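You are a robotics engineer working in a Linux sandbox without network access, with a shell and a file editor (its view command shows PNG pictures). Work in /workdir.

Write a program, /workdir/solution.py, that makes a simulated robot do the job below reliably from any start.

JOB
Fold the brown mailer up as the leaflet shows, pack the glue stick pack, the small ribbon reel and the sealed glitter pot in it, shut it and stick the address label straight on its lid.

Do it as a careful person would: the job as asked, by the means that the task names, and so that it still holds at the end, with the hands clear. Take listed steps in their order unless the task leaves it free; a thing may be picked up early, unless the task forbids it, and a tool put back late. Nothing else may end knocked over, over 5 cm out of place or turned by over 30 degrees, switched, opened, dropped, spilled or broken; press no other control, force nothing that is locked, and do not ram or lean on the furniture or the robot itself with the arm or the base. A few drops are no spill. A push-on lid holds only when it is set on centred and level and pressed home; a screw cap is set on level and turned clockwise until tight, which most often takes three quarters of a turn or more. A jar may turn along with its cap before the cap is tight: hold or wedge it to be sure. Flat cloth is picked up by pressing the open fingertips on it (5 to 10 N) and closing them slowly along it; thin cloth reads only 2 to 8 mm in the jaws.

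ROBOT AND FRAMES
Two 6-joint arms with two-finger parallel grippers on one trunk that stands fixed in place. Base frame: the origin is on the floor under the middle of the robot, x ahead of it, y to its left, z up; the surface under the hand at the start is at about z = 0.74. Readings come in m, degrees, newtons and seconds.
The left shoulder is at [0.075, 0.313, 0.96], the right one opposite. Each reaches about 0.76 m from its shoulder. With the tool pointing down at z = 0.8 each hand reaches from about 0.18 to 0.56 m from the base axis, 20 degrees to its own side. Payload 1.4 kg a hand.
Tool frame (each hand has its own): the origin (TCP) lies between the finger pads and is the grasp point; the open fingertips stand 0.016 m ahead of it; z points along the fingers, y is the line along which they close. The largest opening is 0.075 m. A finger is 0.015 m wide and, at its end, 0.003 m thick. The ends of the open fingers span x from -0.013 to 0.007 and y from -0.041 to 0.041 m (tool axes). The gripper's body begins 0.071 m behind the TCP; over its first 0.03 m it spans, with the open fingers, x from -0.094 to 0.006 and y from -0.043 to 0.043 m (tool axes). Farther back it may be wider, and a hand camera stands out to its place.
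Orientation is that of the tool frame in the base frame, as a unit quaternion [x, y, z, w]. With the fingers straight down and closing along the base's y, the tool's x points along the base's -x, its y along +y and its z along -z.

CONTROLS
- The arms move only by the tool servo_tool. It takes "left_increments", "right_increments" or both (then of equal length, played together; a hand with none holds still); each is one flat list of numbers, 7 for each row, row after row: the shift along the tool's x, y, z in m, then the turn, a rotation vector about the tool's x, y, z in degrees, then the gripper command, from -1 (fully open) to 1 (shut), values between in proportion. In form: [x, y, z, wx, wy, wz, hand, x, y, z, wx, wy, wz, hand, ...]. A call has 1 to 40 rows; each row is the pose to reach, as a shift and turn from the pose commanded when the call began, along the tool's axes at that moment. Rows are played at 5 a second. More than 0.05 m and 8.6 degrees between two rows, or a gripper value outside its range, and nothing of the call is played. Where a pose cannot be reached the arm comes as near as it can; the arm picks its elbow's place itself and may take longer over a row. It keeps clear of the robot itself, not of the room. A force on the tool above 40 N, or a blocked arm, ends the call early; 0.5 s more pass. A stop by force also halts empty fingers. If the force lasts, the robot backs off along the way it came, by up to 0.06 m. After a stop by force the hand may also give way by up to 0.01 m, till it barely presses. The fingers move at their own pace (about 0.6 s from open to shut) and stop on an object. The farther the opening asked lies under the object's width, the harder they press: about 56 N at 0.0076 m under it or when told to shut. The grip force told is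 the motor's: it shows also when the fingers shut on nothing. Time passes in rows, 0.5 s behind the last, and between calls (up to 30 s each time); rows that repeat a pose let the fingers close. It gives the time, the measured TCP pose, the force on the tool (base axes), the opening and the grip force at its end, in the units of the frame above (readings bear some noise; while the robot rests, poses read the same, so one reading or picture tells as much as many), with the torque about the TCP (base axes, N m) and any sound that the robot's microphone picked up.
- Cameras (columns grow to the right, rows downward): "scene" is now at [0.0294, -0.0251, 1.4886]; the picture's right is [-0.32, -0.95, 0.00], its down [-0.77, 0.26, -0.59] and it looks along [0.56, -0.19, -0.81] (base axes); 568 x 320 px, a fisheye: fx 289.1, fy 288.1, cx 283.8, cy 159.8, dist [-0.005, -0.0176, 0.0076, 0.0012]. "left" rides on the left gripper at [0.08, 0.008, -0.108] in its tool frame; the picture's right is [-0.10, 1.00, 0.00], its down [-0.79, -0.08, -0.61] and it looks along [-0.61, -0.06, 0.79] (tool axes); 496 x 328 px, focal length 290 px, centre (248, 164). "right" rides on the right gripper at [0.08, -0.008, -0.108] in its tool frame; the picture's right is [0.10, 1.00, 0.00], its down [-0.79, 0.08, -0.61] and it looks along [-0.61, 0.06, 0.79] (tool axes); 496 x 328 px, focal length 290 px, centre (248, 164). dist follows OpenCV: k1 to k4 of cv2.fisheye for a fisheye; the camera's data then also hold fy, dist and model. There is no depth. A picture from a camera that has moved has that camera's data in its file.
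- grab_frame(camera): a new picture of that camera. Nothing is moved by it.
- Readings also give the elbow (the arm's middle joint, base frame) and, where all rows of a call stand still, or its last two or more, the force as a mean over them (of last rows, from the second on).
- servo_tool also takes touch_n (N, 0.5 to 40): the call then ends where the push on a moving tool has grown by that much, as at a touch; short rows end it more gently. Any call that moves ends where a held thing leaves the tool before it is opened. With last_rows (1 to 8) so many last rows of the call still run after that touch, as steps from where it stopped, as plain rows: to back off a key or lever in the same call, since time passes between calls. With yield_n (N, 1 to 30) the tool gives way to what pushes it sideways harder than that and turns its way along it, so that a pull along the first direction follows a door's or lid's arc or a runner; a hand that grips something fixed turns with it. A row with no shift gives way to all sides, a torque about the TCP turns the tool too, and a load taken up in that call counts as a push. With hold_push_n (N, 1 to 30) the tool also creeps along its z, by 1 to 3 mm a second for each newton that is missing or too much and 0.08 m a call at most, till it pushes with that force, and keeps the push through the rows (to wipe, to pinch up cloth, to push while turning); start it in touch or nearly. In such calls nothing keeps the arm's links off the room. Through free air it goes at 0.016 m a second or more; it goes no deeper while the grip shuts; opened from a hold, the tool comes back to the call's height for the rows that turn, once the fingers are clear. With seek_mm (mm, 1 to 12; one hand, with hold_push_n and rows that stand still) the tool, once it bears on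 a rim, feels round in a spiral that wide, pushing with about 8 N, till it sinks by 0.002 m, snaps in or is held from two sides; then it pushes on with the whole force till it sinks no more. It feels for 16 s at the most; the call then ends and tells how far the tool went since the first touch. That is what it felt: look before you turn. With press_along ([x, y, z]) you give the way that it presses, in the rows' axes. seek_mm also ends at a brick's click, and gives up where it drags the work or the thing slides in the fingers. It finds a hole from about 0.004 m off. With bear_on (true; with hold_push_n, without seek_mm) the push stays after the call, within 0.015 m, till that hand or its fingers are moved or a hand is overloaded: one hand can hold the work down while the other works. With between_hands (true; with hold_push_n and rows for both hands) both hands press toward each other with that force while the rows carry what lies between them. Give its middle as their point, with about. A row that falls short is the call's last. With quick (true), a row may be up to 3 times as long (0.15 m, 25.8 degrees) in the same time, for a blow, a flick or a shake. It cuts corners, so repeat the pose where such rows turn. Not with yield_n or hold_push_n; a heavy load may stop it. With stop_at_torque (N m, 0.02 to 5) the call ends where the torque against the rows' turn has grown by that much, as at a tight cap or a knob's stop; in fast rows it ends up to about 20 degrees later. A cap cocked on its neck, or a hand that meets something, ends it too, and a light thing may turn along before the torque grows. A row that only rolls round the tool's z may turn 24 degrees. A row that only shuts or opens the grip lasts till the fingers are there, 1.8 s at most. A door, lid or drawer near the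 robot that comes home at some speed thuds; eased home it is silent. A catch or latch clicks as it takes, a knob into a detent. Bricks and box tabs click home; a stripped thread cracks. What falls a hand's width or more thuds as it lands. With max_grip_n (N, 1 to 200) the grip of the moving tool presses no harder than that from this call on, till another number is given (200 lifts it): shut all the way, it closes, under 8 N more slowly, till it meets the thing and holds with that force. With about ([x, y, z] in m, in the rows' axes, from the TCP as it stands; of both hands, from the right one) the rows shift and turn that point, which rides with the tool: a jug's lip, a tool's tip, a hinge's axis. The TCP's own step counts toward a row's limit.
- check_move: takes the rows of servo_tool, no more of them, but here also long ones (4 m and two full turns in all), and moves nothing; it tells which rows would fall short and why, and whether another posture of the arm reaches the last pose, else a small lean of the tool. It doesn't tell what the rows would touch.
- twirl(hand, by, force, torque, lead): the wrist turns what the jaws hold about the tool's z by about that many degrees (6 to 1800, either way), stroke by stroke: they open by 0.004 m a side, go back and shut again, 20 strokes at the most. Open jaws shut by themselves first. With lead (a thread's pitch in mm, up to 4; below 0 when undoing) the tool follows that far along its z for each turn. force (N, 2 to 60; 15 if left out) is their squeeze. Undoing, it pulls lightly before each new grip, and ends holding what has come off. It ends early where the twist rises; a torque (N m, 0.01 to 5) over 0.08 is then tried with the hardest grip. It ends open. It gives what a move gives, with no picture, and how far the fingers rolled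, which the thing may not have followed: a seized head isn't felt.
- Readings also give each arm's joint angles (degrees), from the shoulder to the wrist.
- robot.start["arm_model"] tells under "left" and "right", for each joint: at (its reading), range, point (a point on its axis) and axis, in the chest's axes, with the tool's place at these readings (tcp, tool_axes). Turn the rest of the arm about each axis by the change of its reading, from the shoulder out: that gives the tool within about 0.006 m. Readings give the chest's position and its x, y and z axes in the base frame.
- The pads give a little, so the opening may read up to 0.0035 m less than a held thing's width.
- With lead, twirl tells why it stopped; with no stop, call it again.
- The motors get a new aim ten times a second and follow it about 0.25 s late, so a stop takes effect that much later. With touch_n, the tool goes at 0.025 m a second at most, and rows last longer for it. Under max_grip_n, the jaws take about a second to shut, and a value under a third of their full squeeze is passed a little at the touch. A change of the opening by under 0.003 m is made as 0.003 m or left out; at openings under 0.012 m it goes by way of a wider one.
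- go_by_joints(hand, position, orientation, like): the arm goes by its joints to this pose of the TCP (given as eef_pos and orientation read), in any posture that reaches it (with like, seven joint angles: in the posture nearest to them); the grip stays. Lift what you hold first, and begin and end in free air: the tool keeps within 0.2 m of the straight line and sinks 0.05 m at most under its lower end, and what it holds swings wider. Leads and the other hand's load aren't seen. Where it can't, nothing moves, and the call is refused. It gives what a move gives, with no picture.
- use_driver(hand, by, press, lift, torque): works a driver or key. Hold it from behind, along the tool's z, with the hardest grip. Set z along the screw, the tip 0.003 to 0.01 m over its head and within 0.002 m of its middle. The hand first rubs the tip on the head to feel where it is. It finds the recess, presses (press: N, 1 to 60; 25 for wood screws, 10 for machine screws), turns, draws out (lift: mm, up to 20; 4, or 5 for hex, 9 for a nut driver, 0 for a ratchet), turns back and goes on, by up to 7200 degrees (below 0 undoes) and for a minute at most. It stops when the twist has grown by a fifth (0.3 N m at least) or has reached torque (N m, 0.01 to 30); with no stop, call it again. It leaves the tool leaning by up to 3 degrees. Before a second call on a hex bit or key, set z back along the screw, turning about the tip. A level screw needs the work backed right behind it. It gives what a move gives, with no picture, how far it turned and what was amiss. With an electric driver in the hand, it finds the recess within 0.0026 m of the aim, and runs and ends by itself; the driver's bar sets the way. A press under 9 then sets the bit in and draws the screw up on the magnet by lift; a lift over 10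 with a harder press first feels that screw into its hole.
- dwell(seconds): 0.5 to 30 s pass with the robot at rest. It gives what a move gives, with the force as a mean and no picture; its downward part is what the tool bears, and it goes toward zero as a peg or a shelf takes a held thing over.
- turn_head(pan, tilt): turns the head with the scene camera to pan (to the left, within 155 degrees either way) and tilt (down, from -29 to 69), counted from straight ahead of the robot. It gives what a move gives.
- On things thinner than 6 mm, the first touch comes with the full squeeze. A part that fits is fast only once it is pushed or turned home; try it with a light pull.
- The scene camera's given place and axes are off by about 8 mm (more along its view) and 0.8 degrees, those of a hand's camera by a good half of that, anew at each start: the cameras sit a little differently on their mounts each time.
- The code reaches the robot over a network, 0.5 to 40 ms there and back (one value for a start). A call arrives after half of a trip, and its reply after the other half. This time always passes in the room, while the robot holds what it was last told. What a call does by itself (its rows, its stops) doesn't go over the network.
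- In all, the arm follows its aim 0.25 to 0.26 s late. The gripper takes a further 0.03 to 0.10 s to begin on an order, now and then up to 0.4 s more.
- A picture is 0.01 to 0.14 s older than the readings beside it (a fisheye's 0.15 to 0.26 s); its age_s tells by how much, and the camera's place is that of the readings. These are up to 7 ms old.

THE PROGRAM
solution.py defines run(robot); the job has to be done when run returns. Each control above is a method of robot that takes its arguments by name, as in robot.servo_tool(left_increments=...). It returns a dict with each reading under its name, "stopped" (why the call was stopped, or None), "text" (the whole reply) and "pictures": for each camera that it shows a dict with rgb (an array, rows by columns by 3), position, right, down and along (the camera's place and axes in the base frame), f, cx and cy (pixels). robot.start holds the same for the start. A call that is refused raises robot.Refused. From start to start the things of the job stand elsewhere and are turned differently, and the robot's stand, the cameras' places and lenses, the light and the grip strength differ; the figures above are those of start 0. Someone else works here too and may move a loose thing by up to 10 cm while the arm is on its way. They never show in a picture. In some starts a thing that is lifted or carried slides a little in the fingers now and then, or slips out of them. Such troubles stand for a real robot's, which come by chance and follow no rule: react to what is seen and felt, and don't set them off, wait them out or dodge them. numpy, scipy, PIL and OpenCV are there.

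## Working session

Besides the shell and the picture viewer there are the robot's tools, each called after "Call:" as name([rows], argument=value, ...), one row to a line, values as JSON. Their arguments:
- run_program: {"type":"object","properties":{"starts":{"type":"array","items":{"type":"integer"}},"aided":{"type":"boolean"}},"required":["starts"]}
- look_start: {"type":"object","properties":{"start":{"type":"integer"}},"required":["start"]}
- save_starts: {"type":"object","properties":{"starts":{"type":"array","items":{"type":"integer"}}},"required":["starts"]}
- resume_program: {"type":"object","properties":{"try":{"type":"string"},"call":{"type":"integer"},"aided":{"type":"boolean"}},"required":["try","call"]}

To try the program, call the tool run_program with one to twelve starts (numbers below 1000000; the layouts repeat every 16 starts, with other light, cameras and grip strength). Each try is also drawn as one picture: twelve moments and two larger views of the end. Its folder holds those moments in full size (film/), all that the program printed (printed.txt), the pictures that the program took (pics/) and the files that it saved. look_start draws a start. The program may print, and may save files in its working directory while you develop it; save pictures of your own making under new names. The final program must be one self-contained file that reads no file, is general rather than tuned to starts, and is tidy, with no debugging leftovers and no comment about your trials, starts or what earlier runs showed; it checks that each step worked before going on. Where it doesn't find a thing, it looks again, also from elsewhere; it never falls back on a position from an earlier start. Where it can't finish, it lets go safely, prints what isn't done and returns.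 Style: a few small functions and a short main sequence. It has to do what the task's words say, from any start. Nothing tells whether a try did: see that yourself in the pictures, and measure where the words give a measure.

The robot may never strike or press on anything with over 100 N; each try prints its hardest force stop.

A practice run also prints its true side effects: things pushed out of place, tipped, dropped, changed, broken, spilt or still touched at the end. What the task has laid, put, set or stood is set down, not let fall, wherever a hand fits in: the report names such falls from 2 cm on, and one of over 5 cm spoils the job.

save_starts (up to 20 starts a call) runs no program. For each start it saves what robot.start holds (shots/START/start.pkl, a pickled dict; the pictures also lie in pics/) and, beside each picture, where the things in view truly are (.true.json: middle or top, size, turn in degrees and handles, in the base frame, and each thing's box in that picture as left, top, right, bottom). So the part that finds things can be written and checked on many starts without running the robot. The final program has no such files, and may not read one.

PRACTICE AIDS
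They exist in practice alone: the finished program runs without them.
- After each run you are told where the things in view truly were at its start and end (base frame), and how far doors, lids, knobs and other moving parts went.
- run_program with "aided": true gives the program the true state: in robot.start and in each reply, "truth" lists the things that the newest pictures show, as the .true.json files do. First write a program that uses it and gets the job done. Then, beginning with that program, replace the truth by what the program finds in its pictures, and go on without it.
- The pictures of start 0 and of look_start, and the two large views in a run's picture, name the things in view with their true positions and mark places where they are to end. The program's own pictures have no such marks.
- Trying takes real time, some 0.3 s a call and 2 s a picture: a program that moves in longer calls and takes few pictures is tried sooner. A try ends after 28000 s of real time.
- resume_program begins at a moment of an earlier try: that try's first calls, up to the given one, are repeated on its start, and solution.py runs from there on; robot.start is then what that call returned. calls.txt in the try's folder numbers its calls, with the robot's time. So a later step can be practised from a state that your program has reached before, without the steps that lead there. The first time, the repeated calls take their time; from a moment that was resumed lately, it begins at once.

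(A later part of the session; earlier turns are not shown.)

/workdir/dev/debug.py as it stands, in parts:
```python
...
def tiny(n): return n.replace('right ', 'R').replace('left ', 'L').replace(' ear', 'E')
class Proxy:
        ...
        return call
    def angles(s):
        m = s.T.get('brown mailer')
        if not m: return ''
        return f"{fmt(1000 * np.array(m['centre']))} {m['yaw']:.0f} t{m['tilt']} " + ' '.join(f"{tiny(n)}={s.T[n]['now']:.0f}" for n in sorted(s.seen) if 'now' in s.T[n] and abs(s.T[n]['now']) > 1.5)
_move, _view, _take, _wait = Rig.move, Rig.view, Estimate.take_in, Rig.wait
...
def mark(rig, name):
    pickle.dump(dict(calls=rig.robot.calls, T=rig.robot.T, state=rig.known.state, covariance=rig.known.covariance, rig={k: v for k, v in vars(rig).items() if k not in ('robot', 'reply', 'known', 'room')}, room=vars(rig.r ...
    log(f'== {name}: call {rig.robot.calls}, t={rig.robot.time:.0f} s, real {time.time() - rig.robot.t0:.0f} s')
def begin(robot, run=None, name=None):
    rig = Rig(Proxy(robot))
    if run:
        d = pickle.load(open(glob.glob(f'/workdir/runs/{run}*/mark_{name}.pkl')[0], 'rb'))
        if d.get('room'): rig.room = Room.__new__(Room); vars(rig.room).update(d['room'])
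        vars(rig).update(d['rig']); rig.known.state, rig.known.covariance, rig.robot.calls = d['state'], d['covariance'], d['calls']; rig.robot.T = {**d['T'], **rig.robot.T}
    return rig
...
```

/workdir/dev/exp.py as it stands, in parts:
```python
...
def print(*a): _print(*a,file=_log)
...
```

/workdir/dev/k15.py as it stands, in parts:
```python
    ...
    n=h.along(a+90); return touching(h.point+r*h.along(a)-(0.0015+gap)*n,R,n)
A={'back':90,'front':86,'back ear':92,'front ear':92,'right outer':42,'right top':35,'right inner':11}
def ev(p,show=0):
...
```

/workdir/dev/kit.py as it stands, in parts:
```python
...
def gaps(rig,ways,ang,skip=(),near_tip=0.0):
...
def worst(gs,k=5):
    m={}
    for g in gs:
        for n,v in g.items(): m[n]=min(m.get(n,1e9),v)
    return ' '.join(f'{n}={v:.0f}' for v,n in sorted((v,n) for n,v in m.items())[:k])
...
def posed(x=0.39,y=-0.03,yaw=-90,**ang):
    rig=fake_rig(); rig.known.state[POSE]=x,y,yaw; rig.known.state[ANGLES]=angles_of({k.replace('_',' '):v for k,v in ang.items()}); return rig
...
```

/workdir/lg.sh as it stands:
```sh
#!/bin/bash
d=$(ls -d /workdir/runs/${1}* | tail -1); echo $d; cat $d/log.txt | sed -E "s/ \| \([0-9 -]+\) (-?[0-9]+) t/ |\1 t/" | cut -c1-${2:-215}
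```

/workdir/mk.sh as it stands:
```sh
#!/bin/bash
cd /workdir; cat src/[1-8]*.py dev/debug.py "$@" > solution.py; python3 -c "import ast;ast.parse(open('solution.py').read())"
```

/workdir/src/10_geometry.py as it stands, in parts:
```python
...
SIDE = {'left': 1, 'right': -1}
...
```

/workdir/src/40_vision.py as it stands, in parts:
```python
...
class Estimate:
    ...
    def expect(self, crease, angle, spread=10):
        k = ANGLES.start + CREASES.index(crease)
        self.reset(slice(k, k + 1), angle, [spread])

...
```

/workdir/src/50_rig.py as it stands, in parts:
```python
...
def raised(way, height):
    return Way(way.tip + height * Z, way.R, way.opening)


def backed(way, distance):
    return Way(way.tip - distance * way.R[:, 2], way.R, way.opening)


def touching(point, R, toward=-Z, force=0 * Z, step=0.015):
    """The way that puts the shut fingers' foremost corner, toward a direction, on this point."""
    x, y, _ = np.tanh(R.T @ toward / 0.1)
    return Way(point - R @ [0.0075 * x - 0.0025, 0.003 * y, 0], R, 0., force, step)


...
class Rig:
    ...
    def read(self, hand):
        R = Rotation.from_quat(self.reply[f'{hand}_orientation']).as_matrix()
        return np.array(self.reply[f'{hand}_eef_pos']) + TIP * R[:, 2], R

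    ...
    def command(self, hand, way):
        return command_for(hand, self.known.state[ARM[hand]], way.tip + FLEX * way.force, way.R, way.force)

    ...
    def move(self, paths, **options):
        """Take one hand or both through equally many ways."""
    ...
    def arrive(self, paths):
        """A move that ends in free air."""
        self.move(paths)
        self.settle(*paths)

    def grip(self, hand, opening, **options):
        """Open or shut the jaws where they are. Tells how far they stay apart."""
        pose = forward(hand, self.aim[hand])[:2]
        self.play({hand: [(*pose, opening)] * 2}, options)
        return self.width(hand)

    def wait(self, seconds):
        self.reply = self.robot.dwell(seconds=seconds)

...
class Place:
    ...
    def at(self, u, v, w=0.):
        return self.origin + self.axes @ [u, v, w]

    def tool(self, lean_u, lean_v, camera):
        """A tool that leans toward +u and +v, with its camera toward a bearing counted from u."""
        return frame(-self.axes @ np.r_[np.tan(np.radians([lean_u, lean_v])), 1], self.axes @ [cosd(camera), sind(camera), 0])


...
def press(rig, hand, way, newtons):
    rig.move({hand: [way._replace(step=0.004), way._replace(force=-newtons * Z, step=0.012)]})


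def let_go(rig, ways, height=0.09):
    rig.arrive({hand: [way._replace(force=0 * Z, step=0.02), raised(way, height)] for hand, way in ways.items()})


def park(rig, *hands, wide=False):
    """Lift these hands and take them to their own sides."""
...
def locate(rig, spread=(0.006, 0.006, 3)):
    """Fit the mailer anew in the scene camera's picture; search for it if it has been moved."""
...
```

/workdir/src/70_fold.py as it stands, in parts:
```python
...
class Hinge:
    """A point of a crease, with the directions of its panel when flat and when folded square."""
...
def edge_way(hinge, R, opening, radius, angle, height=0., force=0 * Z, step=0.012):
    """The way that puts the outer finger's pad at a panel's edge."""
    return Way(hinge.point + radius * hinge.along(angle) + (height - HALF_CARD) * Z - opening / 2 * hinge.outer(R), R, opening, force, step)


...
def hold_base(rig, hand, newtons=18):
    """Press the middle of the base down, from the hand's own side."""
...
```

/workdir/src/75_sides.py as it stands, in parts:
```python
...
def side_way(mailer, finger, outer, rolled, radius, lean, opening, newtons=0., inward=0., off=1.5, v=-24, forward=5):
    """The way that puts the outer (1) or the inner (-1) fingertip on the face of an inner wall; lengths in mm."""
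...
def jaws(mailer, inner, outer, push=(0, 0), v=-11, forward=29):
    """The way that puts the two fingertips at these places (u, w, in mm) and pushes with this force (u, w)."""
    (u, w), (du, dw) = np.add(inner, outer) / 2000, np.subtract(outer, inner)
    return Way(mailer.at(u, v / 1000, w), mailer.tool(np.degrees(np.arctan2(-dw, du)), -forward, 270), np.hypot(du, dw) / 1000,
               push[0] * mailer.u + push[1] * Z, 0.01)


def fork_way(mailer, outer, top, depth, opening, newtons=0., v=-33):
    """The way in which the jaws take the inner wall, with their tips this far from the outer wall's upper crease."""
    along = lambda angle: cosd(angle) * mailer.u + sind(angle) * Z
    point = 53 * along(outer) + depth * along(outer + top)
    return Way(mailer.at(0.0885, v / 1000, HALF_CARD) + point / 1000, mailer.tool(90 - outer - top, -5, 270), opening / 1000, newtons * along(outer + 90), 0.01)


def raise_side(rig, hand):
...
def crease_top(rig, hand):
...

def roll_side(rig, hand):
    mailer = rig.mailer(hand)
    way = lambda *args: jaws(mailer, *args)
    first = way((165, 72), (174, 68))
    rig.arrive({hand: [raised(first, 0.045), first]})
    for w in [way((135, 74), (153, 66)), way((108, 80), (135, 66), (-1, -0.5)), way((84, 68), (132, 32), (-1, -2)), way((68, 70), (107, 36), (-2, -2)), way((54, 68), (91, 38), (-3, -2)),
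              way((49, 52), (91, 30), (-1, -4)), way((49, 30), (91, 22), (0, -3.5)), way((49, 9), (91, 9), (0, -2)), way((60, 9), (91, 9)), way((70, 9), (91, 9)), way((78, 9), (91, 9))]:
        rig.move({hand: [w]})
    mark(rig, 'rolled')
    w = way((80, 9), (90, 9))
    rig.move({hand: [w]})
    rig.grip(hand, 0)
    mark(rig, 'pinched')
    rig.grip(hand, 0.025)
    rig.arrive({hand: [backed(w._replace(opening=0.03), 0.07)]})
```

```bash
cd /workdir; ./lg.sh "" 400
```

```text
/workdir/runs/064_start9
['stopped', 'text', 'time_s', 'left_eef_pos', 'left_orientation', 'left_contact_force', 'left_mean force', 'left_moment', 'left_grip_width', 'left_finger_force', 'left_joint angles', 'left_elbow', 'right_eef_pos', 'right_orientation', 'right_contact_force', 'right_mean force', 'right_moment', 'right_grip_width', 'right_finger_force', 'right_joint angles', 'right_elbow', 'chest position', 'chest ax
168 arrive: r(85 -2 73) e(1 -2 1) F(0 -0 0) w0 |-92 t0 back=90 front=87 LbackE=88 LfrontE=84 RfrontE=89 Rinner=102 Router=90 Rtop=76
169 test: r(84 -0 60) e(-1 0 -1) F(1 0 1) w0 |-92 t0 back=90 front=87 LbackE=88 LfrontE=84 RfrontE=89 Rinner=102 Router=90 Rtop=77
   >> heard: click
170 test: r(85 -1 59) e(0 -1 -2) F(-2 1 1) w0 |-92 t0 back=90 front=88 LbackE=88 LfrontE=84 RfrontE=89 Rinner=98 Router=90 Rtop=81
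171 test: r(84 -2 58) e(-0 -1 -2) F(-1 0 6) w0 |-92 t0 back=90 front=88 LbackE=88 LfrontE=84 RfrontE=89 Rinner=98 Router=90 Rtop=81
172 test: r(85 -3 57) e(0 -2 -3) F(1 -0 10) w0 |-92 t0 back=90 front=88 LbackE=88 LfrontE=84 RfrontE=89 Rinner=90 Router=90 Rtop=89
173 test: r(85 -3 56) e(1 -2 -5) F(0 0 16) w0 |-92 t0 back=90 front=88 LbackE=88 LfrontE=84 RfrontE=89 Rinner=84 Router=90 Rtop=95
, -0.4, 16.5]
right_moment: [0.03, -0.08, 0.01]
right_grip_width: 0.0
right_finger_force: 38.5
right_joint angles: [34.1, 24.6, 0.0, 117.6, 18.3, 104.7, 30.0]
right_elbow: [0.1679, -0.2269, 1.2001]
right joints allow a turn about the tool's z of: [90.0, -150.0]
chest position: [-0.0003, 0.0001, 0.96]
chest axes: [[1.0, 0.0, 0.0002], [0.0, 1.0, 0.0], [-0.0002, 0.0, 1.0]]
head pan, tilt: [0.1, 62.1]
174 arrive: r(83 3 103) e(-2 3 3) F(1 -1 -1) w0 |-92 t0 back=90 front=88 LbackE=88 LfrontE=84 RfrontE=89 Rinner=84 Router=90 Rtop=95
175 wait 2 |-92 t0 back=90 front=88 LbackE=88 LfrontE=84 RfrontE=89 Rinner=84 Router=90 Rtop=95
```

```bash
cd /workdir; cat dev/lib.py dev/kit.py; cat dev/k16.py | head -40; cat dev/ov.py
```

```text
import glob,pickle,time,sys
for f in sorted(glob.glob('/workdir/src/[1-8]*.py')): exec(open(f).read())
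np.set_printoptions(precision=2,suppress=True,linewidth=220)
def read_pose(r,h):
    R=Rotation.from_quat(r[h+'_orientation']).as_matrix(); return np.array(r[h+'_eef_pos'])+TIP*R[:,2],R
def view_of(s):
    r=s['read']; return make_view(s['cam'],s['pic'],{h:read_pose(r,h) for h in SIDE},{h:r[h+'_grip_width'] for h in SIDE})
def overlay(state,view,sc=1,gamma=0.7):
    im=np.clip(255*(view.picture['rgb'][...,::-1]/255.)**gamma,0,255).astype(np.uint8)
    im=cv2.resize(im,None,fx=sc,fy=sc,interpolation=cv2.INTER_CUBIC)
    px=visible_edges(state,view).pixels; f=support(state,view)
    for p,k in zip(px,f): cv2.circle(im,tuple(int(round((v+.5)*sc-.5)) for v in p),1,(0,255,0) if k>0.4 else (0,0,255),-1)
    return im
def sheet(ims,cols,name='a'):
    H=max(i.shape[0] for i in ims); W=max(i.shape[1] for i in ims)
    ims=[np.pad(i,((0,H-i.shape[0]),(0,W-i.shape[1]),(0,0))) for i in ims]
    while len(ims)%cols: ims.append(0*ims[0])
    cv2.imwrite(f'/workdir/v/{name}.png',np.vstack([np.hstack(ims[i:i+cols]) for i in range(0,len(ims),cols)]))
def load_view(f):
    d=pickle.load(open(f,'rb')); return make_view(d['name'],d['picture'],d['poses'],d['openings']),d
def fake_rig(state=None):
    r=Rig.__new__(Rig); r.known=Estimate()
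    if state is not None: r.known.state=state.copy()
    return r
exec(open('/workdir/dev/lib.py').read())
DIST=[cv2.distanceTransform(np.uint8(np.pad(PANEL_MAP,200,constant_values=-1)!=k),cv2.DIST_L2,5)/1000 for k in range(len(NAMES))]
def panel_distance(k,P):
    c=np.int32(np.clip(np.round(P[:,:2]*1000+500),0,999))
    return np.hypot(DIST[k][c[:,1],c[:,0]],np.abs(P[:,2]-0.0015))-0.0015
def tiny(n): return n.replace('right ', 'R').replace('left ', 'L').replace(' ear', 'E')
import functools,itertools
@functools.lru_cache(None)
def finger_points(opening):
    """surface points of both fingers, tip frame (mm)"""
    P=[]
    for d in np.arange(0,72,3.):
        t=np.interp(d,(0,20,40,65,72),(3,8,16,27,30)); x0=max(-10-d,-80)
        for x in np.linspace(x0,5,max(3,int((5-x0)/4))):
            tt=t*np.interp(x,(x0,x0+1+0.4*d),(0.5,1))
            for y in np.linspace(0,tt,max(2,int(tt/4))): P+=[(x,s*(y+500*opening),-d) for s in (-1,1)]
    return np.array(P)/1000
def solids(hand,way):
    B=arm_balls(hand,way.tip,way.R,way.opening)[18:]
    F=way.tip+finger_points(way.opening)@way.R.T
    return np.vstack([np.c_[F,np.zeros(len(F))],B]),len(F)
def angles_of(d): return [d.get(n,d.get(n.split(' ',1)[-1] if ' ' in n else n,0)) for n in CREASES]
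def gaps(rig,ways,ang,skip=(),near_tip=0.0):
    g={}; R,t,_=fold(rig.known.pose,angles_of(ang)); S={}
    for h,w in ways.items():
        S[h],nf=solids(h,w); s=S[h]; k=h[0]+':'
        g[k+'joint']=rig.command(h,w)[1]
        g[k+'stand']=1000*np.min(np.hypot(np.maximum(s[:,0]-0.15,0),np.maximum(s[:,2]-0.85,0))-s[:,3])-15
        far=np.linalg.norm(s[:,:3]-w.tip,axis=1)>0.03+w.opening/2
        g[k+'table']=1000*np.min(s[far,2]-s[far,3]-TABLE)
        for n,Q,tt in zip(NAMES,R,t):
            if (h[0],n) in skip: continue
            d=panel_distance(NAMES.index(n),(s[:,:3]-tt)@Q)-s[:,3]
            if n=='base' or abs(Q[2,2])>0.999 and abs(tt[2]-TABLE)<0.004: continue
            g[k+tiny(n)]=1000*d.min()
    if len(S)==2:
        a,b=[np.vstack([x[:-29:9],x[-29:]]) for x in S.values()]; D=np.linalg.norm(a[:,None,:3]-b[None,:,:3],axis=2)-a[:,None,3]-b[None,:,3]; g['hands']=1000*D.min()
        C={h:forward(h,rig.command(h,w)[0]) for h,w in ways.items()}
        g['j5']=1000*np.linalg.norm(C['left'][3][4]-C['right'][3][4])-155
        Bc={h:arm_balls(h,*C[h][:2],0.) for h in ways}
        g['wrists']=1000*min(np.min(np.linalg.norm(Bc[a][-12:,None,:3]-Bc[b][None,18:,:3],axis=2)-Bc[b][None,18:,3]) for a,b in (('left','right'),('right','left')))-75
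    return g
def worst(gs,k=5):
    m={}
    for g in gs:
        for n,v in g.items(): m[n]=min(m.get(n,1e9),v)
    return ' '.join(f'{n}={v:.0f}' for v,n in sorted((v,n) for n,v in m.items())[:k])
def score(gs): return min(min(g.values()) for g in gs)
def draw(rig,ways,ang,views=((-90,0),(0,0),(-90,89)),sc=900,size=(330,330)):
    out=[]; R,t,_=fold(rig.known.pose,angles_of(ang)); c=rig.mailer().at(0,0,0.09)
    for az,el in views:
        f=-np.array([cosd(el)*sind(az),cosd(el)*cosd(az),sind(el)]); r=unit(np.cross(f,Z)); d=np.cross(f,r); im=np.full((*size[::-1],3),255,np.uint8)
        px=lambda P:(np.c_[(P-c)@r,(P-c)@d]*sc+np.array(size)/2).astype(np.int32)
        for n,Q,tt in zip(NAMES,R,t): cv2.polylines(im,[px(PANELS[n].outline@Q.T+tt)],True,(20,90,160),1,cv2.LINE_AA)
        for (h,w),col in zip(ways.items(),((200,0,0),(0,150,0))):
            S=solids(h,w)[0]
            for q,s in zip(px(S[:,:3]),S[:,3]): cv2.circle(im,tuple(int(v) for v in q),int(s*sc),col,1,cv2.LINE_AA)
        out.append(im)
    return out
def posed(x=0.39,y=-0.03,yaw=-90,**ang):
    rig=fake_rig(); rig.known.state[POSE]=x,y,yaw; rig.known.state[ANGLES]=angles_of({k.replace('_',' '):v for k,v in ang.items()}); return rig
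def envelope(rig,hand,way):
    """clearance from things beside the blank: low on the left, feeder on the right"""
    s=solids(hand,way)[0]; m=rig.mailer(); q=(s[:,:3]-m.origin)@m.axes
    return 1000*min(np.min(np.hypot(np.maximum(0.25-q[:,0],0),np.maximum(q[:,2]-0.078,0))-s[:,3]),np.min(np.hypot(np.maximum(q[:,0]+0.22,0),np.maximum(q[:,2]-0.04,0))-s[:,3]))
def intrusion(rig,hand,way,ang,name,side=-1,beyond=0.012):
    """signed clearance (mm) of the finger, but for its tip, from the given side of a panel"""
    R,t,_=fold(rig.known.pose,angles_of(ang)); k=NAMES.index(name); s=solids(hand,way)[0]
    s=s[(np.linalg.norm(s[:,:3]-way.tip,axis=1)>beyond+way.opening/2)&(s[:,3]==0)]; P=(s[:,:3]-t[k])@R[k]
    over=(panel_at(P)==k)&(side*(P[:,2]-0.0015)>-0.02)
    return 1000*np.min(side*(P[over,2]-0.0015)-0.0015,initial=0.05)
def optimise(f,x0,sig,n=300,seed=0):
    rng=np.random.default_rng(seed); x=np.array(x0,float); best=f(x)
    for i in range(n):
        y=x+np.array(sig)*rng.normal(size=len(x))*(rng.random(len(x))<0.5)*(1-0.8*i/n); v=f(y)
        if v>best: x,best=y,v
    return x,best
def soft(gs):
    m={}
    for g in gs:
        for n,v in g.items(): m[n]=min(m.get(n,1e9),v)
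    v=np.array(list(m.values())); return -4*np.log(np.exp(-np.clip(v,-100,60)/4).sum())
exec(open('/workdir/dev/kit.py').read())
d=pickle.load(open(glob.glob('/workdir/runs/060*/mark_gripped.pkl')[0],'rb')); rig=fake_rig(d['state']); m=rig.mailer(); o=rig.mailer('left')
hold=touching(o.at(0.028,0.001,0.0),o.tool(35,-20,-10),force=-20*Z)
A={'back':80,'front':83,'back ear':89,'front ear':85}
for outer,top in (40,45),(36,60),(36,70),(36,78):
    w=fork_way(m,outer,top,1.5,0,-2.5); print(outer,top,worst([gaps(rig,{'left':hold,'right':w},A)],7))
B=arm_balls('right',w.tip,w.R,0); Bl=arm_balls('left',hold.tip,hold.R,0)
D=np.linalg.norm(B[:,None,:3]-Bl[None,:,:3],axis=2)-B[:,None,3]-Bl[None,:,3]; i,j=np.unravel_index(D.argmin(),D.shape); print(D.min(),i,j,len(B),B[i],Bl[j])
exec(open('/workdir/dev/lib.py').read())
# usage: ov.py run scale call [call...]   raw crop + overlay of fitted model
run=sorted(glob.glob(f'/workdir/runs/{sys.argv[1]}*'))[-1]; sc=float(sys.argv[2]); ims=[]
for c in sys.argv[3:]:
    v,d=load_view(f'{run}/view{int(c):04d}.pkl'); k=Estimate(); k.state,k.covariance=d['state'],d['covariance']; print(k.take_in(v),[(n,round(k.angle(n)),round(k.spread(n))) for n in CREASES if abs(k.angle(n))>3])
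    raw=cv2.resize(np.clip(255*(v.picture['rgb'][...,::-1]/255.)**0.7,0,255).astype(np.uint8),None,fx=sc,fy=sc,interpolation=cv2.INTER_CUBIC); o=overlay(k.state,v,sc)
    if v.name=='scene':
        px=visible_edges(k.state,v)[1]; (x0,y0),(x1,y1)=np.int32(np.maximum(px.min(0)-8,0)*sc),np.int32((px.max(0)+8)*sc); raw,o=raw[y0:y1,x0:x1],o[y0:y1,x0:x1]
    ims+=[raw,o]
sheet(ims,2)
```

```bash
cd /workdir; python3 - <<'EOF'
s=open('src/75_sides.py').read()
i=s.index('def roll_side')
s=s[:i]+'''def roll_side(rig, hand):
    mailer = rig.mailer(hand)
    way = lambda *args: jaws(mailer, *args)
    first, last = way((165, 72), (174, 68)), way((57, 9), (91, 9))
    rig.arrive({hand: [raised(first, 0.045), first]})
    for w in [way((135, 74), (153, 66)), way((108, 80), (135, 66), (-1, -0.5)), way((84, 68), (132, 32), (-1, -2)), way((68, 70), (107, 36), (-2, -2)), way((54, 68), (91, 38), (-3, -2)),
              way((49, 52), (91, 30), (-1, -4)), way((49, 30), (91, 22), (0, -3.5)), way((49, 9), (91, 9), (0, -2)), last]:
        rig.move({hand: [w]})
    rig.grip(hand, 0)
    last = way((72, 9), (98, 9))
    rig.move({hand: [last._replace(opening=0.)]})
    rig.grip(hand, last.opening)
    rig.arrive({hand: [backed(last, 0.075)]})


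def click_tab(rig, hand):
    mailer = rig.mailer(hand)
    top = touching(mailer.at(0.0845, -0.005, 0.058), mailer.tool(0, -29, 270))
    rig.arrive({hand: [raised(top, 0.025), raised(top, 0.012)]})
    press(rig, hand, top, 9)
    let_go(rig, {hand: top}, 0.04)
'''
open('src/75_sides.py','w').write(s)
EOF
cat > dev/r21.py <<'EOF'
def test(robot):
    rig = begin(robot, '061', 'square'); hand = 'right'
    m = rig.mailer('left'); hold = touching(m.at(0.02, 0.005, 0.003), m.tool(35, -20, -10))
    roll_side(rig, hand); click_tab(rig, hand)
    let_go(rig, {'left': hold}); park(rig, *SIDE)
    for c in 'outer', 'top', 'inner': rig.known.expect('right ' + c, 90, 1)
    locate(rig)
    mark(rig, 'side')
    hand = 'left'
    hold = hold_base(rig, 'right', 20)
    raise_side(rig, hand)
    mark(rig, 'gripped')
    crease_top(rig, hand)
    mark(rig, 'creased')
    roll_side(rig, hand); click_tab(rig, hand)
    let_go(rig, {'right': hold}); park(rig, *SIDE)
    for c in 'outer', 'top', 'inner': rig.known.expect('left ' + c, 90, 1)
    locate(rig)
    mark(rig, 'sides')
EOF
./mk.sh dev/r21.py
```

```text
(no output)
```

Call:
resume_program(try="061_start9", call=148, aided=true)

```text
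start 9: the program ran to its end; ended at 430 s after 32 calls; force stops 0; side effects: order box is still touched; picture: runs/065_start9/film.png
truly, at the start (base frame, m): brown mailer middle [0.428, 0.02, 0.741], turned -122.0 degrees; glue stick pack middle [0.567, 0.437, 0.757], turned -169.0 degrees; brown mailer inside top [0.431, 0.018, 0.743], turned -122.0 degrees; small ribbon reel middle [0.495, 0.286, 0.764], turned 36.0 degrees; sealed glitter pot middle [0.448, 0.405, 0.765], turned 146.0 degrees; address label middle [0.488, -0.289, 0.815], turned -122.0 degrees; label feeder middle [0.527, -0.314, 0.777], turned -122.0 degrees; brown mailer right inner wall middle [0.336, -0.128, 0.741], turned to -0.0 degrees (shut 90.0, open 0.0); brown mailer right wall top middle [0.351, -0.103, 0.741], turned to -0.0 degrees (shut 90.0, open 0.0); order parts board middle [0.49, 0.346, 0.746], turned -90.0 degrees; brown mailer right back ear middle [0.436, -0.112, 0.741], turned to 0.0 degrees (shut 90.0, open 0.0); brown mailer right outer wall middle [0.367, -0.078, 0.741], turned to -0.0 degrees (shut 90.0, open 0.0); brown mailer right lid wing middle [0.509, -0.144, 0.741], turned to 0.0 degrees (shut 90.0, open 0.0); brown mailer right front ear middle [0.306, -0.031, 0.741], turned to -0.0 degrees (shut 90.0, open 0.0)
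truly, at the end (base frame, m): brown mailer middle [0.39, -0.02, 0.741], turned -94.0 degrees; glue stick pack middle [0.567, 0.437, 0.757], turned -169.0 degrees; sealed glitter pot middle [0.448, 0.405, 0.765], turned 146.0 degrees; brown mailer back wall middle [0.442, -0.024, 0.768], turned to 86.8 degrees (shut 90.0, open 0.0); brown mailer front wall middle [0.337, -0.016, 0.768], turned to 87.1 degrees (shut 90.0, open 0.0); brown mailer right back ear middle [0.414, -0.107, 0.768], turned to 89.2 degrees (shut 90.0, open 0.0); brown mailer left inner wall middle [0.402, 0.153, 0.742], turned to 0.1 degrees (shut 90.0, open 0.0); brown mailer right front ear middle [0.353, -0.105, 0.768], turned to 84.6 degrees (shut 90.0, open 0.0); brown mailer left wall top middle [0.4, 0.124, 0.742], turned to -0.1 degrees (shut 90.0, open 0.0); brown mailer right outer wall middle [0.382, -0.126, 0.762], turned to 49.1 degrees (shut 90.0, open 0.0); brown mailer right inner wall middle [0.382, -0.117, 0.796], turned to 59.1 degrees (shut 90.0, open 0.0); brown mailer left outer wall middle [0.398, 0.095, 0.742], turned to 0.1 degrees (shut 90.0, open 0.0); brown mailer left front ear middle [0.365, 0.069, 0.768], turned to 83.6 degrees (shut 90.0, open 0.0); brown mailer right wall top middle [0.381, -0.142, 0.785], turned to 54.5 degrees (shut 90.0, open 0.0); brown mailer lid middle [0.446, -0.024, 0.844], turned to 0.6 degrees (shut 90.0, open 0.0); brown mailer left back ear middle [0.426, 0.063, 0.768], turned to 88.3 degrees (shut 90.0, open 0.0)
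truly, parts that move: brown mailer right inner wall turns from 90 (shut) to 0 (open) degrees: -0 at the start, -0 to 112.6 on the way, 59.1 at the end; brown mailer right wall top turns from 90 (shut) to 0 (open) degrees: -0 at the start, -0 to 54.5 on the way, 54.5 at the end; brown mailer right back ear turns from 90 (shut) to 0 (open) degrees: 0 at the start, 0 to 90.4 on the way, 89.2 at the end; brown mailer right outer wall turns from 90 (shut) to 0 (open) degrees: -0 at the start, -0 to 90.5 on the way, 49.1 at the end; brown mailer right lid wing turns from 90 (shut) to 0 (open) degrees: 0 at the start, 0 to 1.4 on the way, 1.2 at the end; brown mailer right front ear turns from 90 (shut) to 0 (open) degrees: -0 at the start, -0 to 90.3 on the way, 84.6 at the end; brown mailer back wall turns from 90 (shut) to 0 (open) degrees: 91 at the start, 85.3 to 91 on the way, 86.8 at the end; brown mailer left back ear turns from 90 (shut) to 0 (open) degrees: 88.4 at the start, 88.3 to 88.4 on the way, 88.3 at the end
```

```bash
cd /workdir; ./lg.sh "" 190
```

```text
/workdir/runs/065_start9
149 arrive: r(168 -12 70) e(-1 -1 -0) F(0 0 1) w10 |-93 t0 back=91 front=88 LbackE=88 LfrontE=84 RbackE=89 RfrontE=85 Rinner=12 Router=34
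150 roll_side: r(144 -10 70) e(-0 1 0) F(2 -1 1) w20 |-93 t0 back=91 front=88 LbackE=88 LfrontE=84 RbackE=89 RfrontE=85 Rinner=19 Router=40
151 roll_side: r(119 -10 74) e(-2 1 1) F(1 -1 0) w30 |-93 t0 back=91 front=88 LbackE=88 LfrontE=84 RbackE=89 RfrontE=85 Rinner=21 Router=57
152 roll_side: r(106 -9 52) e(-2 2 2) F(-1 2 2) w60 |-93 t0 back=91 front=88 LbackE=88 LfrontE=84 RbackE=89 RfrontE=86 Rinner=32 Router=63
153 roll_side: r(85 -11 52) e(-3 0 -1) F(2 -1 2) w52 |-93 t0 back=91 front=87 LbackE=88 LfrontE=84 RbackE=89 RfrontE=88 Rinner=30 Router=75
154 roll_side: r(72 -11 52) e(-0 0 -1) F(5 -1 3) w48 |-93 t0 back=90 front=87 LbackE=88 LfrontE=84 RbackE=90 RfrontE=90 Rinner=26 Router=90
155 roll_side: r(71 -12 37) e(1 -1 -4) F(1 1 1) w48 |-93 t0 back=90 front=87 LbackE=88 LfrontE=84 RbackE=90 RfrontE=90 Rinner=34 Router=90
156 roll_side: r(72 -14 21) e(2 -3 -5) F(-0 0 1) w42 |-93 t0 back=90 front=87 LbackE=88 LfrontE=84 RbackE=89 RfrontE=89 Rinner=37 Router=88
157 roll_side: r(72 -13 7) e(2 -2 -2) F(2 -1 2) w40/2N |-93 t0 back=90 front=87 LbackE=88 LfrontE=84 RbackE=89 RfrontE=89 Rinner=48 Router=88
158 roll_side: r(76 -12 7) e(2 -1 -2) F(-2 0 -2) w34/1N |-93 t0 back=90 front=87 LbackE=88 LfrontE=84 RbackE=89 RfrontE=89 Rinner=55 Router=89
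159 grip r(86 -13 7) F(2 -1 1) w8.5/49N |-93 t0 back=90 front=87 LbackE=88 LfrontE=84 RbackE=90 RfrontE=90 Rinner=111 Router=90
160 roll_side: r(87 -12 7) e(2 -1 -2) F(-1 2 0) w8/48N |-93 t0 back=90 front=87 LbackE=88 LfrontE=84 RbackE=90 RfrontE=90 Rinner=113 Router=90
161 grip r(86 -11 7) F(-2 3 -0) w26.5/1N |-93 t0 back=90 front=87 LbackE=88 LfrontE=84 RbackE=89 RfrontE=89 Rinner=97 Router=89
162 arrive: r(84 -49 73) e(-1 -2 -1) F(-1 1 -1) w26 |-93 t0 back=90 front=87 LbackE=88 LfrontE=84 RbackE=89 RfrontE=85 Rinner=59 Router=51
163 arrive: r(87 0 72) e(2 1 0) F(0 -1 -1) w0 |-93 t0 back=89 front=87 LbackE=88 LfrontE=84 RbackE=89 RfrontE=85 Rinner=59 Router=51
164 press: r(86 -4 57) e(1 -4 -4) F(2 -0 9) w0 |-93 t0 back=89 front=87 LbackE=88 LfrontE=84 RbackE=89 RfrontE=85 Rinner=63 Router=49
165 arrive: r(81 2 105) e(-3 3 5) F(2 -3 -0) w0 |-93 t0 back=89 front=87 LbackE=88 LfrontE=84 RbackE=89 RfrontE=85 Rinner=59 Router=49
166 arrive: l(-17 10 99) e(-1 2 2) F(-0 0 -1) w0 |-93 t0 back=89 front=87 LbackE=88 RbackE=89 RfrontE=85 Rinner=59 Router=49
167 arrive: l(-315 -154 188) e(-0 -5 -2) F(-0 2 1) w0 r(287 -142 187) e(2 -3 -3) F(-0 2 1) w0 |-93 t0 LfrontE=84 RbackE=89 RfrontE=85 Rinner=59 Router=49
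168   look scene ok n311 0.72  (395 -18 -93) front=86~1 back=89~1 LfrontE=84~2 LbackE=88~1 RfrontE=85~2 RbackE=89~2 Router=90~1 Rtop=90~1 Rinner=90~1 |-93 t0 LfrontE=84 RbackE=89 RfrontE=85 
== side: call 168, t=0 s, real 87 s
169 arrive: r(17 5 16) e(0 -3 -2) F(1 -2 1) w0 |-93 t0 back=89 front=87 LbackE=88 LfrontE=84 RbackE=89 RfrontE=85 Rinner=59 Router=49
170 press: r(25 1 0) e(9 -7 -6) F(2 -2 23) w0 |-93 t0 back=89 front=87 LbackE=88 LfrontE=84 RbackE=89 RfrontE=85 Rinner=59 Router=49
171 arrive: l(-177 -28 21) e(3 -2 4) F(-0 1 1) w60 |-93 t0 back=89 front=87 LfrontE=84 RbackE=89 RfrontE=85 Rinner=59 Router=49
172 lift_edge: l(-179 -24 2) e(0 2 3) F(1 -1 4) w60 |-93 t0 back=89 front=87 LfrontE=84 RbackE=89 RfrontE=85 Rinner=59 Router=49
173 lift_edge: l(-161 -24 25) e(-14 2 -19) F(-12 2 -3) w60 |-93 t0 back=86 front=87 LfrontE=84 Linner=8 Louter=5 Ltop=8 RbackE=89 RfrontE=85 Rinner=59 Router=49
174 lift_edge: l(-161 -24 26) e(-14 2 -19) F(-13 0 -3) w60 |-93 t0 back=86 front=87 LfrontE=84 Linner=8 Louter=5 Ltop=8 RbackE=89 RfrontE=85 Rinner=59 Router=49
175 lift_edge: l(-160 -24 27) e(-13 2 -18) F(-11 5 -4) w60 |-93 t0 back=86 front=87 LfrontE=84 Linner=8 Louter=5 Ltop=8 RbackE=89 RfrontE=85 Rinner=59 Router=49
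176 lift_edge: l(-160 -24 27) e(-13 2 -18) F(-12 1 -4) w60 |-93 t0 back=85 front=87 LfrontE=84 Linner=8 Louter=5 Ltop=8 RbackE=89 RfrontE=85 Rinner=59 Router=49
177 lift_edge: l(-160 -24 27) e(-13 2 -18) F(-12 1 -2) w60 |-93 t0 back=85 front=87 LfrontE=84 Linner=8 Louter=5 Ltop=8 RbackE=89 RfrontE=85 Rinner=59 Router=49
178 raise_side: l(-181 -23 3) e(-1 3 -1) F(0 1 -0) w60 |-94 t0 back=87 front=87 LfrontE=84 RbackE=89 RfrontE=85 Rinner=59 Router=49
179 raise_side: l(-148 -23 51) e(6 1 2) F(1 1 -0) w22 |-94 t0 back=87 front=87 LfrontE=84 RbackE=89 RfrontE=85 Rinner=59 Router=49
180 raise_side: l(-157 -22 48) e(6 2 4) F(0 -0 1) w0 |-94 t0 back=87 front=87 LfrontE=84 RbackE=89 RfrontE=85 Rinner=59 Router=49
Traceback (most recent call last):
  File "solution.py", line 1178, in run
    try: test(robot)
         ~~~~^^^^^^^
  File "solution.py", line 1194, in test
    raise_side(rig, hand)
    ~~~~~~~~~~^^^^^^^^^^^
  File "solution.py", line 1068, in raise_side
    raise Trouble('the side wall was missed')
<run_path>.Trouble: the side wall was missed
```

```bash
cd /workdir; cat > dev/r21.py <<'EOF'
def test(robot):
    rig = begin(robot, '061', 'square'); hand = 'right'
    mailer = rig.mailer(hand)
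    way = lambda *args: jaws(mailer, *args)
    rig.robot.calls = 156
    rig.aim[hand] = rig.command(hand, way((49, 30), (91, 22), (0, -3.5)))[0]
    rig.move({hand: [way((49, 13), (91, 13), (0, -2))]})
    rig.wait(10)
    rig.move({hand: [way((57, 13), (91, 13))]})
    rig.grip(hand, 0, max_grip_n=12)
    for n in 0, 6, 12, 18:
        rig.move({hand: [way((80, 11), (91, 11), (0, -n))._replace(opening=0., step=0.012)]})
    last = way((72, 9), (98, 9))
    rig.move({hand: [last._replace(opening=0.)]})
    rig.grip(hand, last.opening, max_grip_n=200)
    rig.arrive({hand: [backed(last, 0.075)]})
EOF
./mk.sh dev/r21.py; sed -i "s/if abs(s.T\[n\]\['now'\]) > 1.5)/if abs(s.T[n]['now']) > 1.5)/" dev/debug.py
python3 - <<'EOF'
s=open('/workdir/dev/debug.py').read()
s=s.replace("""' '.join(f"{tiny(n)}={s.T[n]['now']:.0f}" for n in sorted(s.seen) if 'now' in s.T[n] and abs(s.T[n]['now']) > 1.5)""","""s.changed()""")
s=s.replace("    def angles(s):","""    shown = {}
    def changed(s):
        o = [n for n in sorted(s.T) if 'now' in s.T[n] and abs(s.T[n]['now'] - s.shown.get(n, 0)) > 0.9]
        s.shown.update({n: s.T[n]['now'] for n in o})
        return ' '.join(f"{tiny(n)}={s.T[n]['now']:.0f}" for n in o)
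    def angles(s):""")
open('/workdir/dev/debug.py','w').write(s)
EOF
./mk.sh dev/r21.py
```

```text
(no output)
```

Call:
resume_program(try="065_start9", call=156, aided=true)

```text
start 9: the program ran to its end; ended at 412 s after 11 calls; force stops 0; side effects: order box is still touched; picture: runs/066_start9/film.png
truly, at the start (base frame, m): brown mailer middle [0.428, 0.02, 0.741], turned -122.0 degrees; glue stick pack middle [0.567, 0.437, 0.757], turned -169.0 degrees; brown mailer inside top [0.431, 0.018, 0.743], turned -122.0 degrees; small ribbon reel middle [0.495, 0.286, 0.764], turned 36.0 degrees; sealed glitter pot middle [0.448, 0.405, 0.765], turned 146.0 degrees; address label middle [0.488, -0.289, 0.815], turned -122.0 degrees; label feeder middle [0.527, -0.314, 0.777], turned -122.0 degrees; brown mailer right inner wall middle [0.336, -0.128, 0.741], turned to -0.0 degrees (shut 90.0, open 0.0); brown mailer right wall top middle [0.351, -0.103, 0.741], turned to -0.0 degrees (shut 90.0, open 0.0); order parts board middle [0.49, 0.346, 0.746], turned -90.0 degrees; brown mailer right back ear middle [0.436, -0.112, 0.741], turned to 0.0 degrees (shut 90.0, open 0.0); brown mailer right outer wall middle [0.367, -0.078, 0.741], turned to -0.0 degrees (shut 90.0, open 0.0); brown mailer right lid wing middle [0.509, -0.144, 0.741], turned to 0.0 degrees (shut 90.0, open 0.0); brown mailer right front ear middle [0.306, -0.031, 0.741], turned to -0.0 degrees (shut 90.0, open 0.0)
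truly, at the end (base frame, m): brown mailer middle [0.387, -0.018, 0.741], turned -93.0 degrees; address label middle [0.474, -0.299, 0.815], turned -114.0 degrees; brown mailer back wall middle [0.439, -0.021, 0.768], turned to 90.3 degrees (shut 90.0, open 0.0); brown mailer right inner wall middle [0.383, -0.114, 0.8], turned to 45.1 degrees (shut 90.0, open 0.0); brown mailer left back ear middle [0.421, 0.066, 0.766], turned to 88.4 degrees (shut 90.0, open 0.0); brown mailer front wall middle [0.335, -0.015, 0.768], turned to 87.1 degrees (shut 90.0, open 0.0); brown mailer left front ear middle [0.361, 0.071, 0.768], turned to 83.6 degrees (shut 90.0, open 0.0); brown mailer right front ear middle [0.353, -0.103, 0.768], turned to 84.9 degrees (shut 90.0, open 0.0); brown mailer right wall top middle [0.382, -0.138, 0.786], turned to 57.8 degrees (shut 90.0, open 0.0); brown mailer left outer wall middle [0.393, 0.097, 0.742], turned to 0.3 degrees (shut 90.0, open 0.0); brown mailer right outer wall middle [0.382, -0.123, 0.762], turned to 51.3 degrees (shut 90.0, open 0.0); brown mailer lid middle [0.437, -0.02, 0.844], turned to 1.4 degrees (shut 90.0, open 0.0); brown mailer right lid wing middle [0.432, -0.116, 0.845], turned to 1.2 degrees (shut 90.0, open 0.0); brown mailer right back ear middle [0.412, -0.104, 0.766], turned to 89.3 degrees (shut 90.0, open 0.0); brown mailer left lid wing middle [0.442, 0.076, 0.845], turned to 0.1 degrees (shut 90.0, open 0.0); brown mailer left inner wall middle [0.396, 0.156, 0.742], turned to -0.0 degrees (shut 90.0, open 0.0)
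truly, parts that move: brown mailer right inner wall turns from 90 (shut) to 0 (open) degrees: -0 at the start, -0 to 84.7 on the way, 45.1 at the end; brown mailer right wall top turns from 90 (shut) to 0 (open) degrees: -0 at the start, -0 to 57.8 on the way, 57.8 at the end; brown mailer right back ear turns from 90 (shut) to 0 (open) degrees: 0 at the start, 0 to 90.4 on the way, 89.3 at the end; brown mailer right outer wall turns from 90 (shut) to 0 (open) degrees: -0 at the start, -0 to 90.5 on the way, 51.3 at the end; brown mailer right lid wing turns from 90 (shut) to 0 (open) degrees: 0 at the start, 0 to 1.4 on the way, 1.2 at the end; brown mailer right front ear turns from 90 (shut) to 0 (open) degrees: -0 at the start, -0 to 90.3 on the way, 84.9 at the end; brown mailer back wall turns from 90 (shut) to 0 (open) degrees: 91 at the start, 90.3 to 91 on the way, 90.3 at the end; brown mailer left back ear turns from 90 (shut) to 0 (open) degrees: 88.4 at the start, 88.4 to 88.4 on the way, 88.4 at the end
```

```bash
cd /workdir; ./lg.sh "" 190
```

```text
/workdir/runs/066_start9
157 test: r(72 -13 11) e(2 -2 -2) F(2 -3 1) w42/4N |-93 t0 back=90 front=87 LbackE=88 LfrontE=84 lid=1 RbackE=89 RfrontE=89 Rinner=46 Router=89 Rtop=31 Rwing=1
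158 wait 10 |-93 t0 
159 test: r(76 -12 10) e(2 -1 -3) F(-1 -0 -1) w34/1N |-93 t0 Rinner=54 Router=90
160 grip r(79 -11 10) F(1 -3 2) w27.5/8N |-93 t0 Rinner=64
161 test: r(81 -11 10) e(-5 -0 -1) F(-2 1 1) w26/7N |-93 t0 Rinner=67
162 test: r(82 -12 10) e(-3 -1 -1) F(-1 -1 9) w24/8N |-93 t0 Rinner=72
163 test: r(83 -13 9) e(-2 -2 -2) F(1 -0 15) w23/10N |-93 t0 Rinner=76
164 test: r(84 -14 7) e(-1 -3 -4) F(-0 -2 20) w24/11N |-93 t0 Rinner=77
165 test: r(82 -11 9) e(-3 -0 -0) F(0 -1 1) w21/9N |-93 t0 Rinner=85
166 grip r(80 -9 11) F(-1 1 -0) w26.2/1N |-93 t0 Rinner=79 Router=88
167 arrive: r(85 -48 75) e(-0 -1 0) F(-0 1 -2) w26 |-93 t0 RfrontE=85 Rinner=45 Router=51
```

```bash
cd /workdir; cat > dev/r21.py <<'EOF'
def test(robot):
    rig = begin(robot, '061', 'square'); hand = 'right'
    mailer = rig.mailer(hand)
    way = lambda *args: jaws(mailer, *args)
    rig.robot.calls = 156
    rig.aim[hand] = rig.command(hand, way((49, 30), (91, 22), (0, -3.5)))[0]
    rig.move({hand: [way((49, 15), (91, 15), (0, -2))]})
    rig.wait(10)
    rig.move({hand: [way((57, 16), (91, 16))]})
    w = rig.grip(hand, 0)
    rig.move({hand: [way((81, 14), (91, 14), (0, -10))._replace(opening=0., step=0.012)]})
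    rig.grip(hand, max(0.012, w + 0.0032))
    rig.wait(1)
    rig.grip(hand, 0.016)
    last = way((72, 9), (98, 9))
    rig.move({hand: [last._replace(opening=0.016)]})
    rig.grip(hand, last.opening)
    rig.arrive({hand: [backed(last, 0.075)]})
EOF
./mk.sh dev/r21.py
```

```text
(no output)
```

Call:
resume_program(try="065_start9", call=156, aided=true)

```text
start 9: the program ran to its end; ended at 411 s after 11 calls; force stops 0; side effects: order box is still touched; picture: runs/067_start9/film.png
truly, at the start (base frame, m): brown mailer middle [0.428, 0.02, 0.741], turned -122.0 degrees; glue stick pack middle [0.567, 0.437, 0.757], turned -169.0 degrees; brown mailer inside top [0.431, 0.018, 0.743], turned -122.0 degrees; small ribbon reel middle [0.495, 0.286, 0.764], turned 36.0 degrees; sealed glitter pot middle [0.448, 0.405, 0.765], turned 146.0 degrees; address label middle [0.488, -0.289, 0.815], turned -122.0 degrees; label feeder middle [0.527, -0.314, 0.777], turned -122.0 degrees; brown mailer right inner wall middle [0.336, -0.128, 0.741], turned to -0.0 degrees (shut 90.0, open 0.0); brown mailer right wall top middle [0.351, -0.103, 0.741], turned to -0.0 degrees (shut 90.0, open 0.0); order parts board middle [0.49, 0.346, 0.746], turned -90.0 degrees; brown mailer right back ear middle [0.436, -0.112, 0.741], turned to 0.0 degrees (shut 90.0, open 0.0); brown mailer right outer wall middle [0.367, -0.078, 0.741], turned to -0.0 degrees (shut 90.0, open 0.0); brown mailer right lid wing middle [0.509, -0.144, 0.741], turned to 0.0 degrees (shut 90.0, open 0.0); brown mailer right front ear middle [0.306, -0.031, 0.741], turned to -0.0 degrees (shut 90.0, open 0.0)
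truly, at the end (base frame, m): brown mailer middle [0.388, -0.018, 0.741], turned -92.0 degrees; address label middle [0.474, -0.299, 0.815], turned -114.0 degrees; brown mailer back wall middle [0.44, -0.02, 0.768], turned to 90.3 degrees (shut 90.0, open 0.0); brown mailer left back ear middle [0.421, 0.067, 0.766], turned to 88.4 degrees (shut 90.0, open 0.0); brown mailer right wall top middle [0.385, -0.103, 0.796], turned to 69.5 degrees (shut 90.0, open 0.0); brown mailer front wall middle [0.336, -0.015, 0.768], turned to 87.1 degrees (shut 90.0, open 0.0); brown mailer right front ear middle [0.354, -0.101, 0.768], turned to 89.5 degrees (shut 90.0, open 0.0); brown mailer left front ear middle [0.361, 0.071, 0.768], turned to 83.6 degrees (shut 90.0, open 0.0); brown mailer right inner wall middle [0.385, -0.099, 0.771], turned to 109.0 degrees (shut 90.0, open 0.0); brown mailer right outer wall middle [0.385, -0.106, 0.768], turned to 89.8 degrees (shut 90.0, open 0.0); brown mailer left outer wall middle [0.393, 0.097, 0.742], turned to 0.3 degrees (shut 90.0, open 0.0); brown mailer right back ear middle [0.414, -0.104, 0.766], turned to 89.5 degrees (shut 90.0, open 0.0); brown mailer lid middle [0.438, -0.02, 0.844], turned to 1.3 degrees (shut 90.0, open 0.0); brown mailer right lid wing middle [0.434, -0.116, 0.845], turned to 1.2 degrees (shut 90.0, open 0.0); brown mailer left lid wing middle [0.442, 0.076, 0.845], turned to 0.1 degrees (shut 90.0, open 0.0); brown mailer left inner wall middle [0.396, 0.156, 0.742], turned to -0.0 degrees (shut 90.0, open 0.0)
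truly, parts that move: brown mailer right inner wall turns from 90 (shut) to 0 (open) degrees: -0 at the start, -0 to 113.5 on the way, 109 at the end; brown mailer right wall top turns from 90 (shut) to 0 (open) degrees: -0 at the start, -0 to 98.2 on the way, 69.5 at the end; brown mailer right back ear turns from 90 (shut) to 0 (open) degrees: 0 at the start, 0 to 90.4 on the way, 89.5 at the end; brown mailer right outer wall turns from 90 (shut) to 0 (open) degrees: -0 at the start, -0 to 90.5 on the way, 89.8 at the end; brown mailer right lid wing turns from 90 (shut) to 0 (open) degrees: 0 at the start, 0 to 1.3 on the way, 1.2 at the end; brown mailer right front ear turns from 90 (shut) to 0 (open) degrees: -0 at the start, -0 to 89.9 on the way, 89.5 at the end; brown mailer back wall turns from 90 (shut) to 0 (open) degrees: 90.4 at the start, 90.3 to 90.4 on the way, 90.3 at the end; brown mailer left back ear turns from 90 (shut) to 0 (open) degrees: 88.4 at the start, 88.4 to 88.4 on the way, 88.4 at the end
```

```bash
cd /workdir; ./lg.sh "" 190
```

```text
/workdir/runs/067_start9
157 test: r(72 -14 12) e(2 -3 -3) F(-0 -1 0) w42 |-93 t0 back=90 front=87 LbackE=88 LfrontE=84 lid=1 RbackE=89 RfrontE=89 Rinner=45 Router=88 Rtop=98 Rwing=1
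158 wait 10 |-93 t0 
159 test: r(76 -12 13) e(2 -1 -3) F(-0 1 0) w35 |-93 t0 RbackE=90 Rinner=53 Router=90
160 grip r(86 -11 13) F(3 0 1) w8.5/50N |-92 t0 Rinner=112 Router=90 Rtop=68
161 test: r(89 -11 13) e(3 -0 -1) F(-1 -0 15) w8/50N |-92 t0 Rinner=114 Rtop=66
162 grip r(88 -18 4) F(1 0 8) w10.5/7N |-92 t0 RbackE=90 Rinner=109 Rtop=69
163 wait 1 |-92 t0 
164 grip r(90 -19 4) F(-2 0 8) w15.6/1N |-92 t0 
165 test: r(85 -9 9) e(0 2 -0) F(-1 2 -0) w16 |-92 t0 
166 grip r(85 -9 9) F(1 -1 -1) w26.5/0N |-92 t0 
167 arrive: r(82 -46 74) e(-3 2 -0) F(-1 1 -0) w26 |-92 t0 
```

```bash
cd /workdir; cat > dev/r21.py <<'EOF'
def test(robot):
    rig = begin(robot, '061', 'square'); hand = 'right'
    mailer = rig.mailer(hand)
    way = lambda *args: jaws(mailer, *args)
    rig.robot.calls = 156
    rig.aim[hand] = rig.command(hand, way((49, 30), (91, 22), (0, -3.5)))[0]
    rig.move({hand: [way((49, 12), (91, 12), (0, -2))]})
    rig.move({hand: [way((57, 12), (91, 12), (3, -2))]})
    for w in 26, 20, 16, 12.5, 8:
        rig.grip(hand, w / 1000)
    rig.move({hand: [way((82, 11), (90, 11), (0, -5))]})
    rig.grip(hand, 0.0135)
    rig.grip(hand, 0.017)
    last = way((72, 9), (98, 9))
    rig.move({hand: [last._replace(opening=0.017)]})
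    rig.grip(hand, last.opening)
    rig.arrive({hand: [backed(last, 0.075)]})
EOF
./mk.sh dev/r21.py
cat > dev/k17.py <<'EOF'
exec(open('/workdir/dev/kit.py').read())
rig=posed(0.39,-0.02,-90); m=rig.mailer('left'); o=rig.mailer('right')
hold=touching(o.at(0.02,0.005,0.003),o.tool(35,-20,-10),force=-20*Z)
A={'back':90,'front':88,'back ear':89,'front ear':85,'right outer':90,'right top':90,'right inner':90}
hinge, R = Hinge(rig, 'left top', -0.026), m.tool(7, -5, 270)
for a in 0,20,35,50:
    w=edge_way(hinge,R,0.06,0.0555,a); print('lift',a,worst([gaps(rig,{'right':hold,'left':w},A)],7))
for args,k in [((0, 15, 44.5, 7, 60, 1.5),dict(off=12)), ((0, 30, 39, 17, 50, 2),dict(off=11)), ((5, 40, 34, 26, 35, 2),dict( off=6.5)), ((14, 44, 31, 32, 22, 1.5),{}),((45, 32, 31, 13, 0, 1.5),{}),((78, 12, 31, 0, 0, 1.5),dict(v=-30))]:
    w=side_way(m,1,*args,**k); print('side',args,worst([gaps(rig,{'right':hold,'left':w},A)],7))
for args in (42,4,20,30),(42,2,1,30),(34,20,1.5,0),(24,45,1.5,0),(14,78,1.5,0),(40,42,70,25):
    w=fork_way(m,*args); print('fork',args,worst([gaps(rig,{'right':hold,'left':w},A)],7))
EOF
python3 dev/k17.py
```

```text
lift 0 r:front=11 r:flap=12 l:Lwing=12 r:Rinner=17 r:Rtop=18 r:RfrontE=21 r:Router=22
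lift 20 l:Lwing=7 r:front=11 r:flap=12 r:Rinner=17 r:Rtop=18 r:RfrontE=21 r:Router=22
lift 35 l:Lwing=3 r:front=11 r:flap=12 r:Rinner=17 r:Rtop=18 r:RfrontE=21 r:Router=22
lift 50 l:Lwing=3 r:front=11 r:flap=12 r:Rinner=17 r:Rtop=18 r:RfrontE=21 r:Router=22
side (0, 15, 44.5, 7, 60, 1.5) l:Lwing=9 r:front=11 r:flap=12 r:Rinner=17 r:Rtop=18 r:RfrontE=21 r:Router=22
side (0, 30, 39, 17, 50, 2) r:front=11 r:flap=12 r:Rinner=17 r:Rtop=18 r:RfrontE=21 r:Router=22 l:Lwing=22
side (5, 40, 34, 26, 35, 2) r:front=11 r:flap=12 r:Rinner=17 r:Rtop=18 r:RfrontE=21 r:Router=22 r:table=24
side (14, 44, 31, 32, 22, 1.5) r:front=11 r:flap=12 r:Rinner=17 r:Rtop=18 r:RfrontE=21 r:Router=22 r:table=24
side (45, 32, 31, 13, 0, 1.5) r:front=11 r:flap=12 r:Rinner=17 r:Rtop=18 r:RfrontE=21 l:Lwing=22 r:Router=22
side (78, 12, 31, 0, 0, 1.5) l:flap=-5 r:front=11 r:flap=12 l:lid=16 r:Rinner=17 l:Lwing=18 r:Rtop=18
fork (42, 4, 20, 30) r:front=11 r:flap=12 r:Rinner=17 r:Rtop=18 r:RfrontE=21 r:Router=22 r:table=24
fork (42, 2, 1, 30) r:front=11 r:flap=12 r:Rinner=17 r:Rtop=18 r:RfrontE=21 r:Router=22 r:table=24
fork (34, 20, 1.5, 0) r:front=11 r:flap=12 r:Rinner=17 r:Rtop=18 r:RfrontE=21 r:Router=22 r:table=24
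fork (24, 45, 1.5, 0) r:front=11 r:flap=12 l:Lwing=12 r:Rinner=17 r:Rtop=18 r:RfrontE=21 r:Router=22
fork (14, 78, 1.5, 0) l:flap=-6 l:Lwing=-6 r:front=11 r:flap=12 l:lid=16 r:Rinner=17 r:Rtop=18
fork (40, 42, 70, 25) r:front=11 r:flap=12 r:Rinner=17 r:Rtop=18 r:RfrontE=21 r:Router=22 r:table=24
```

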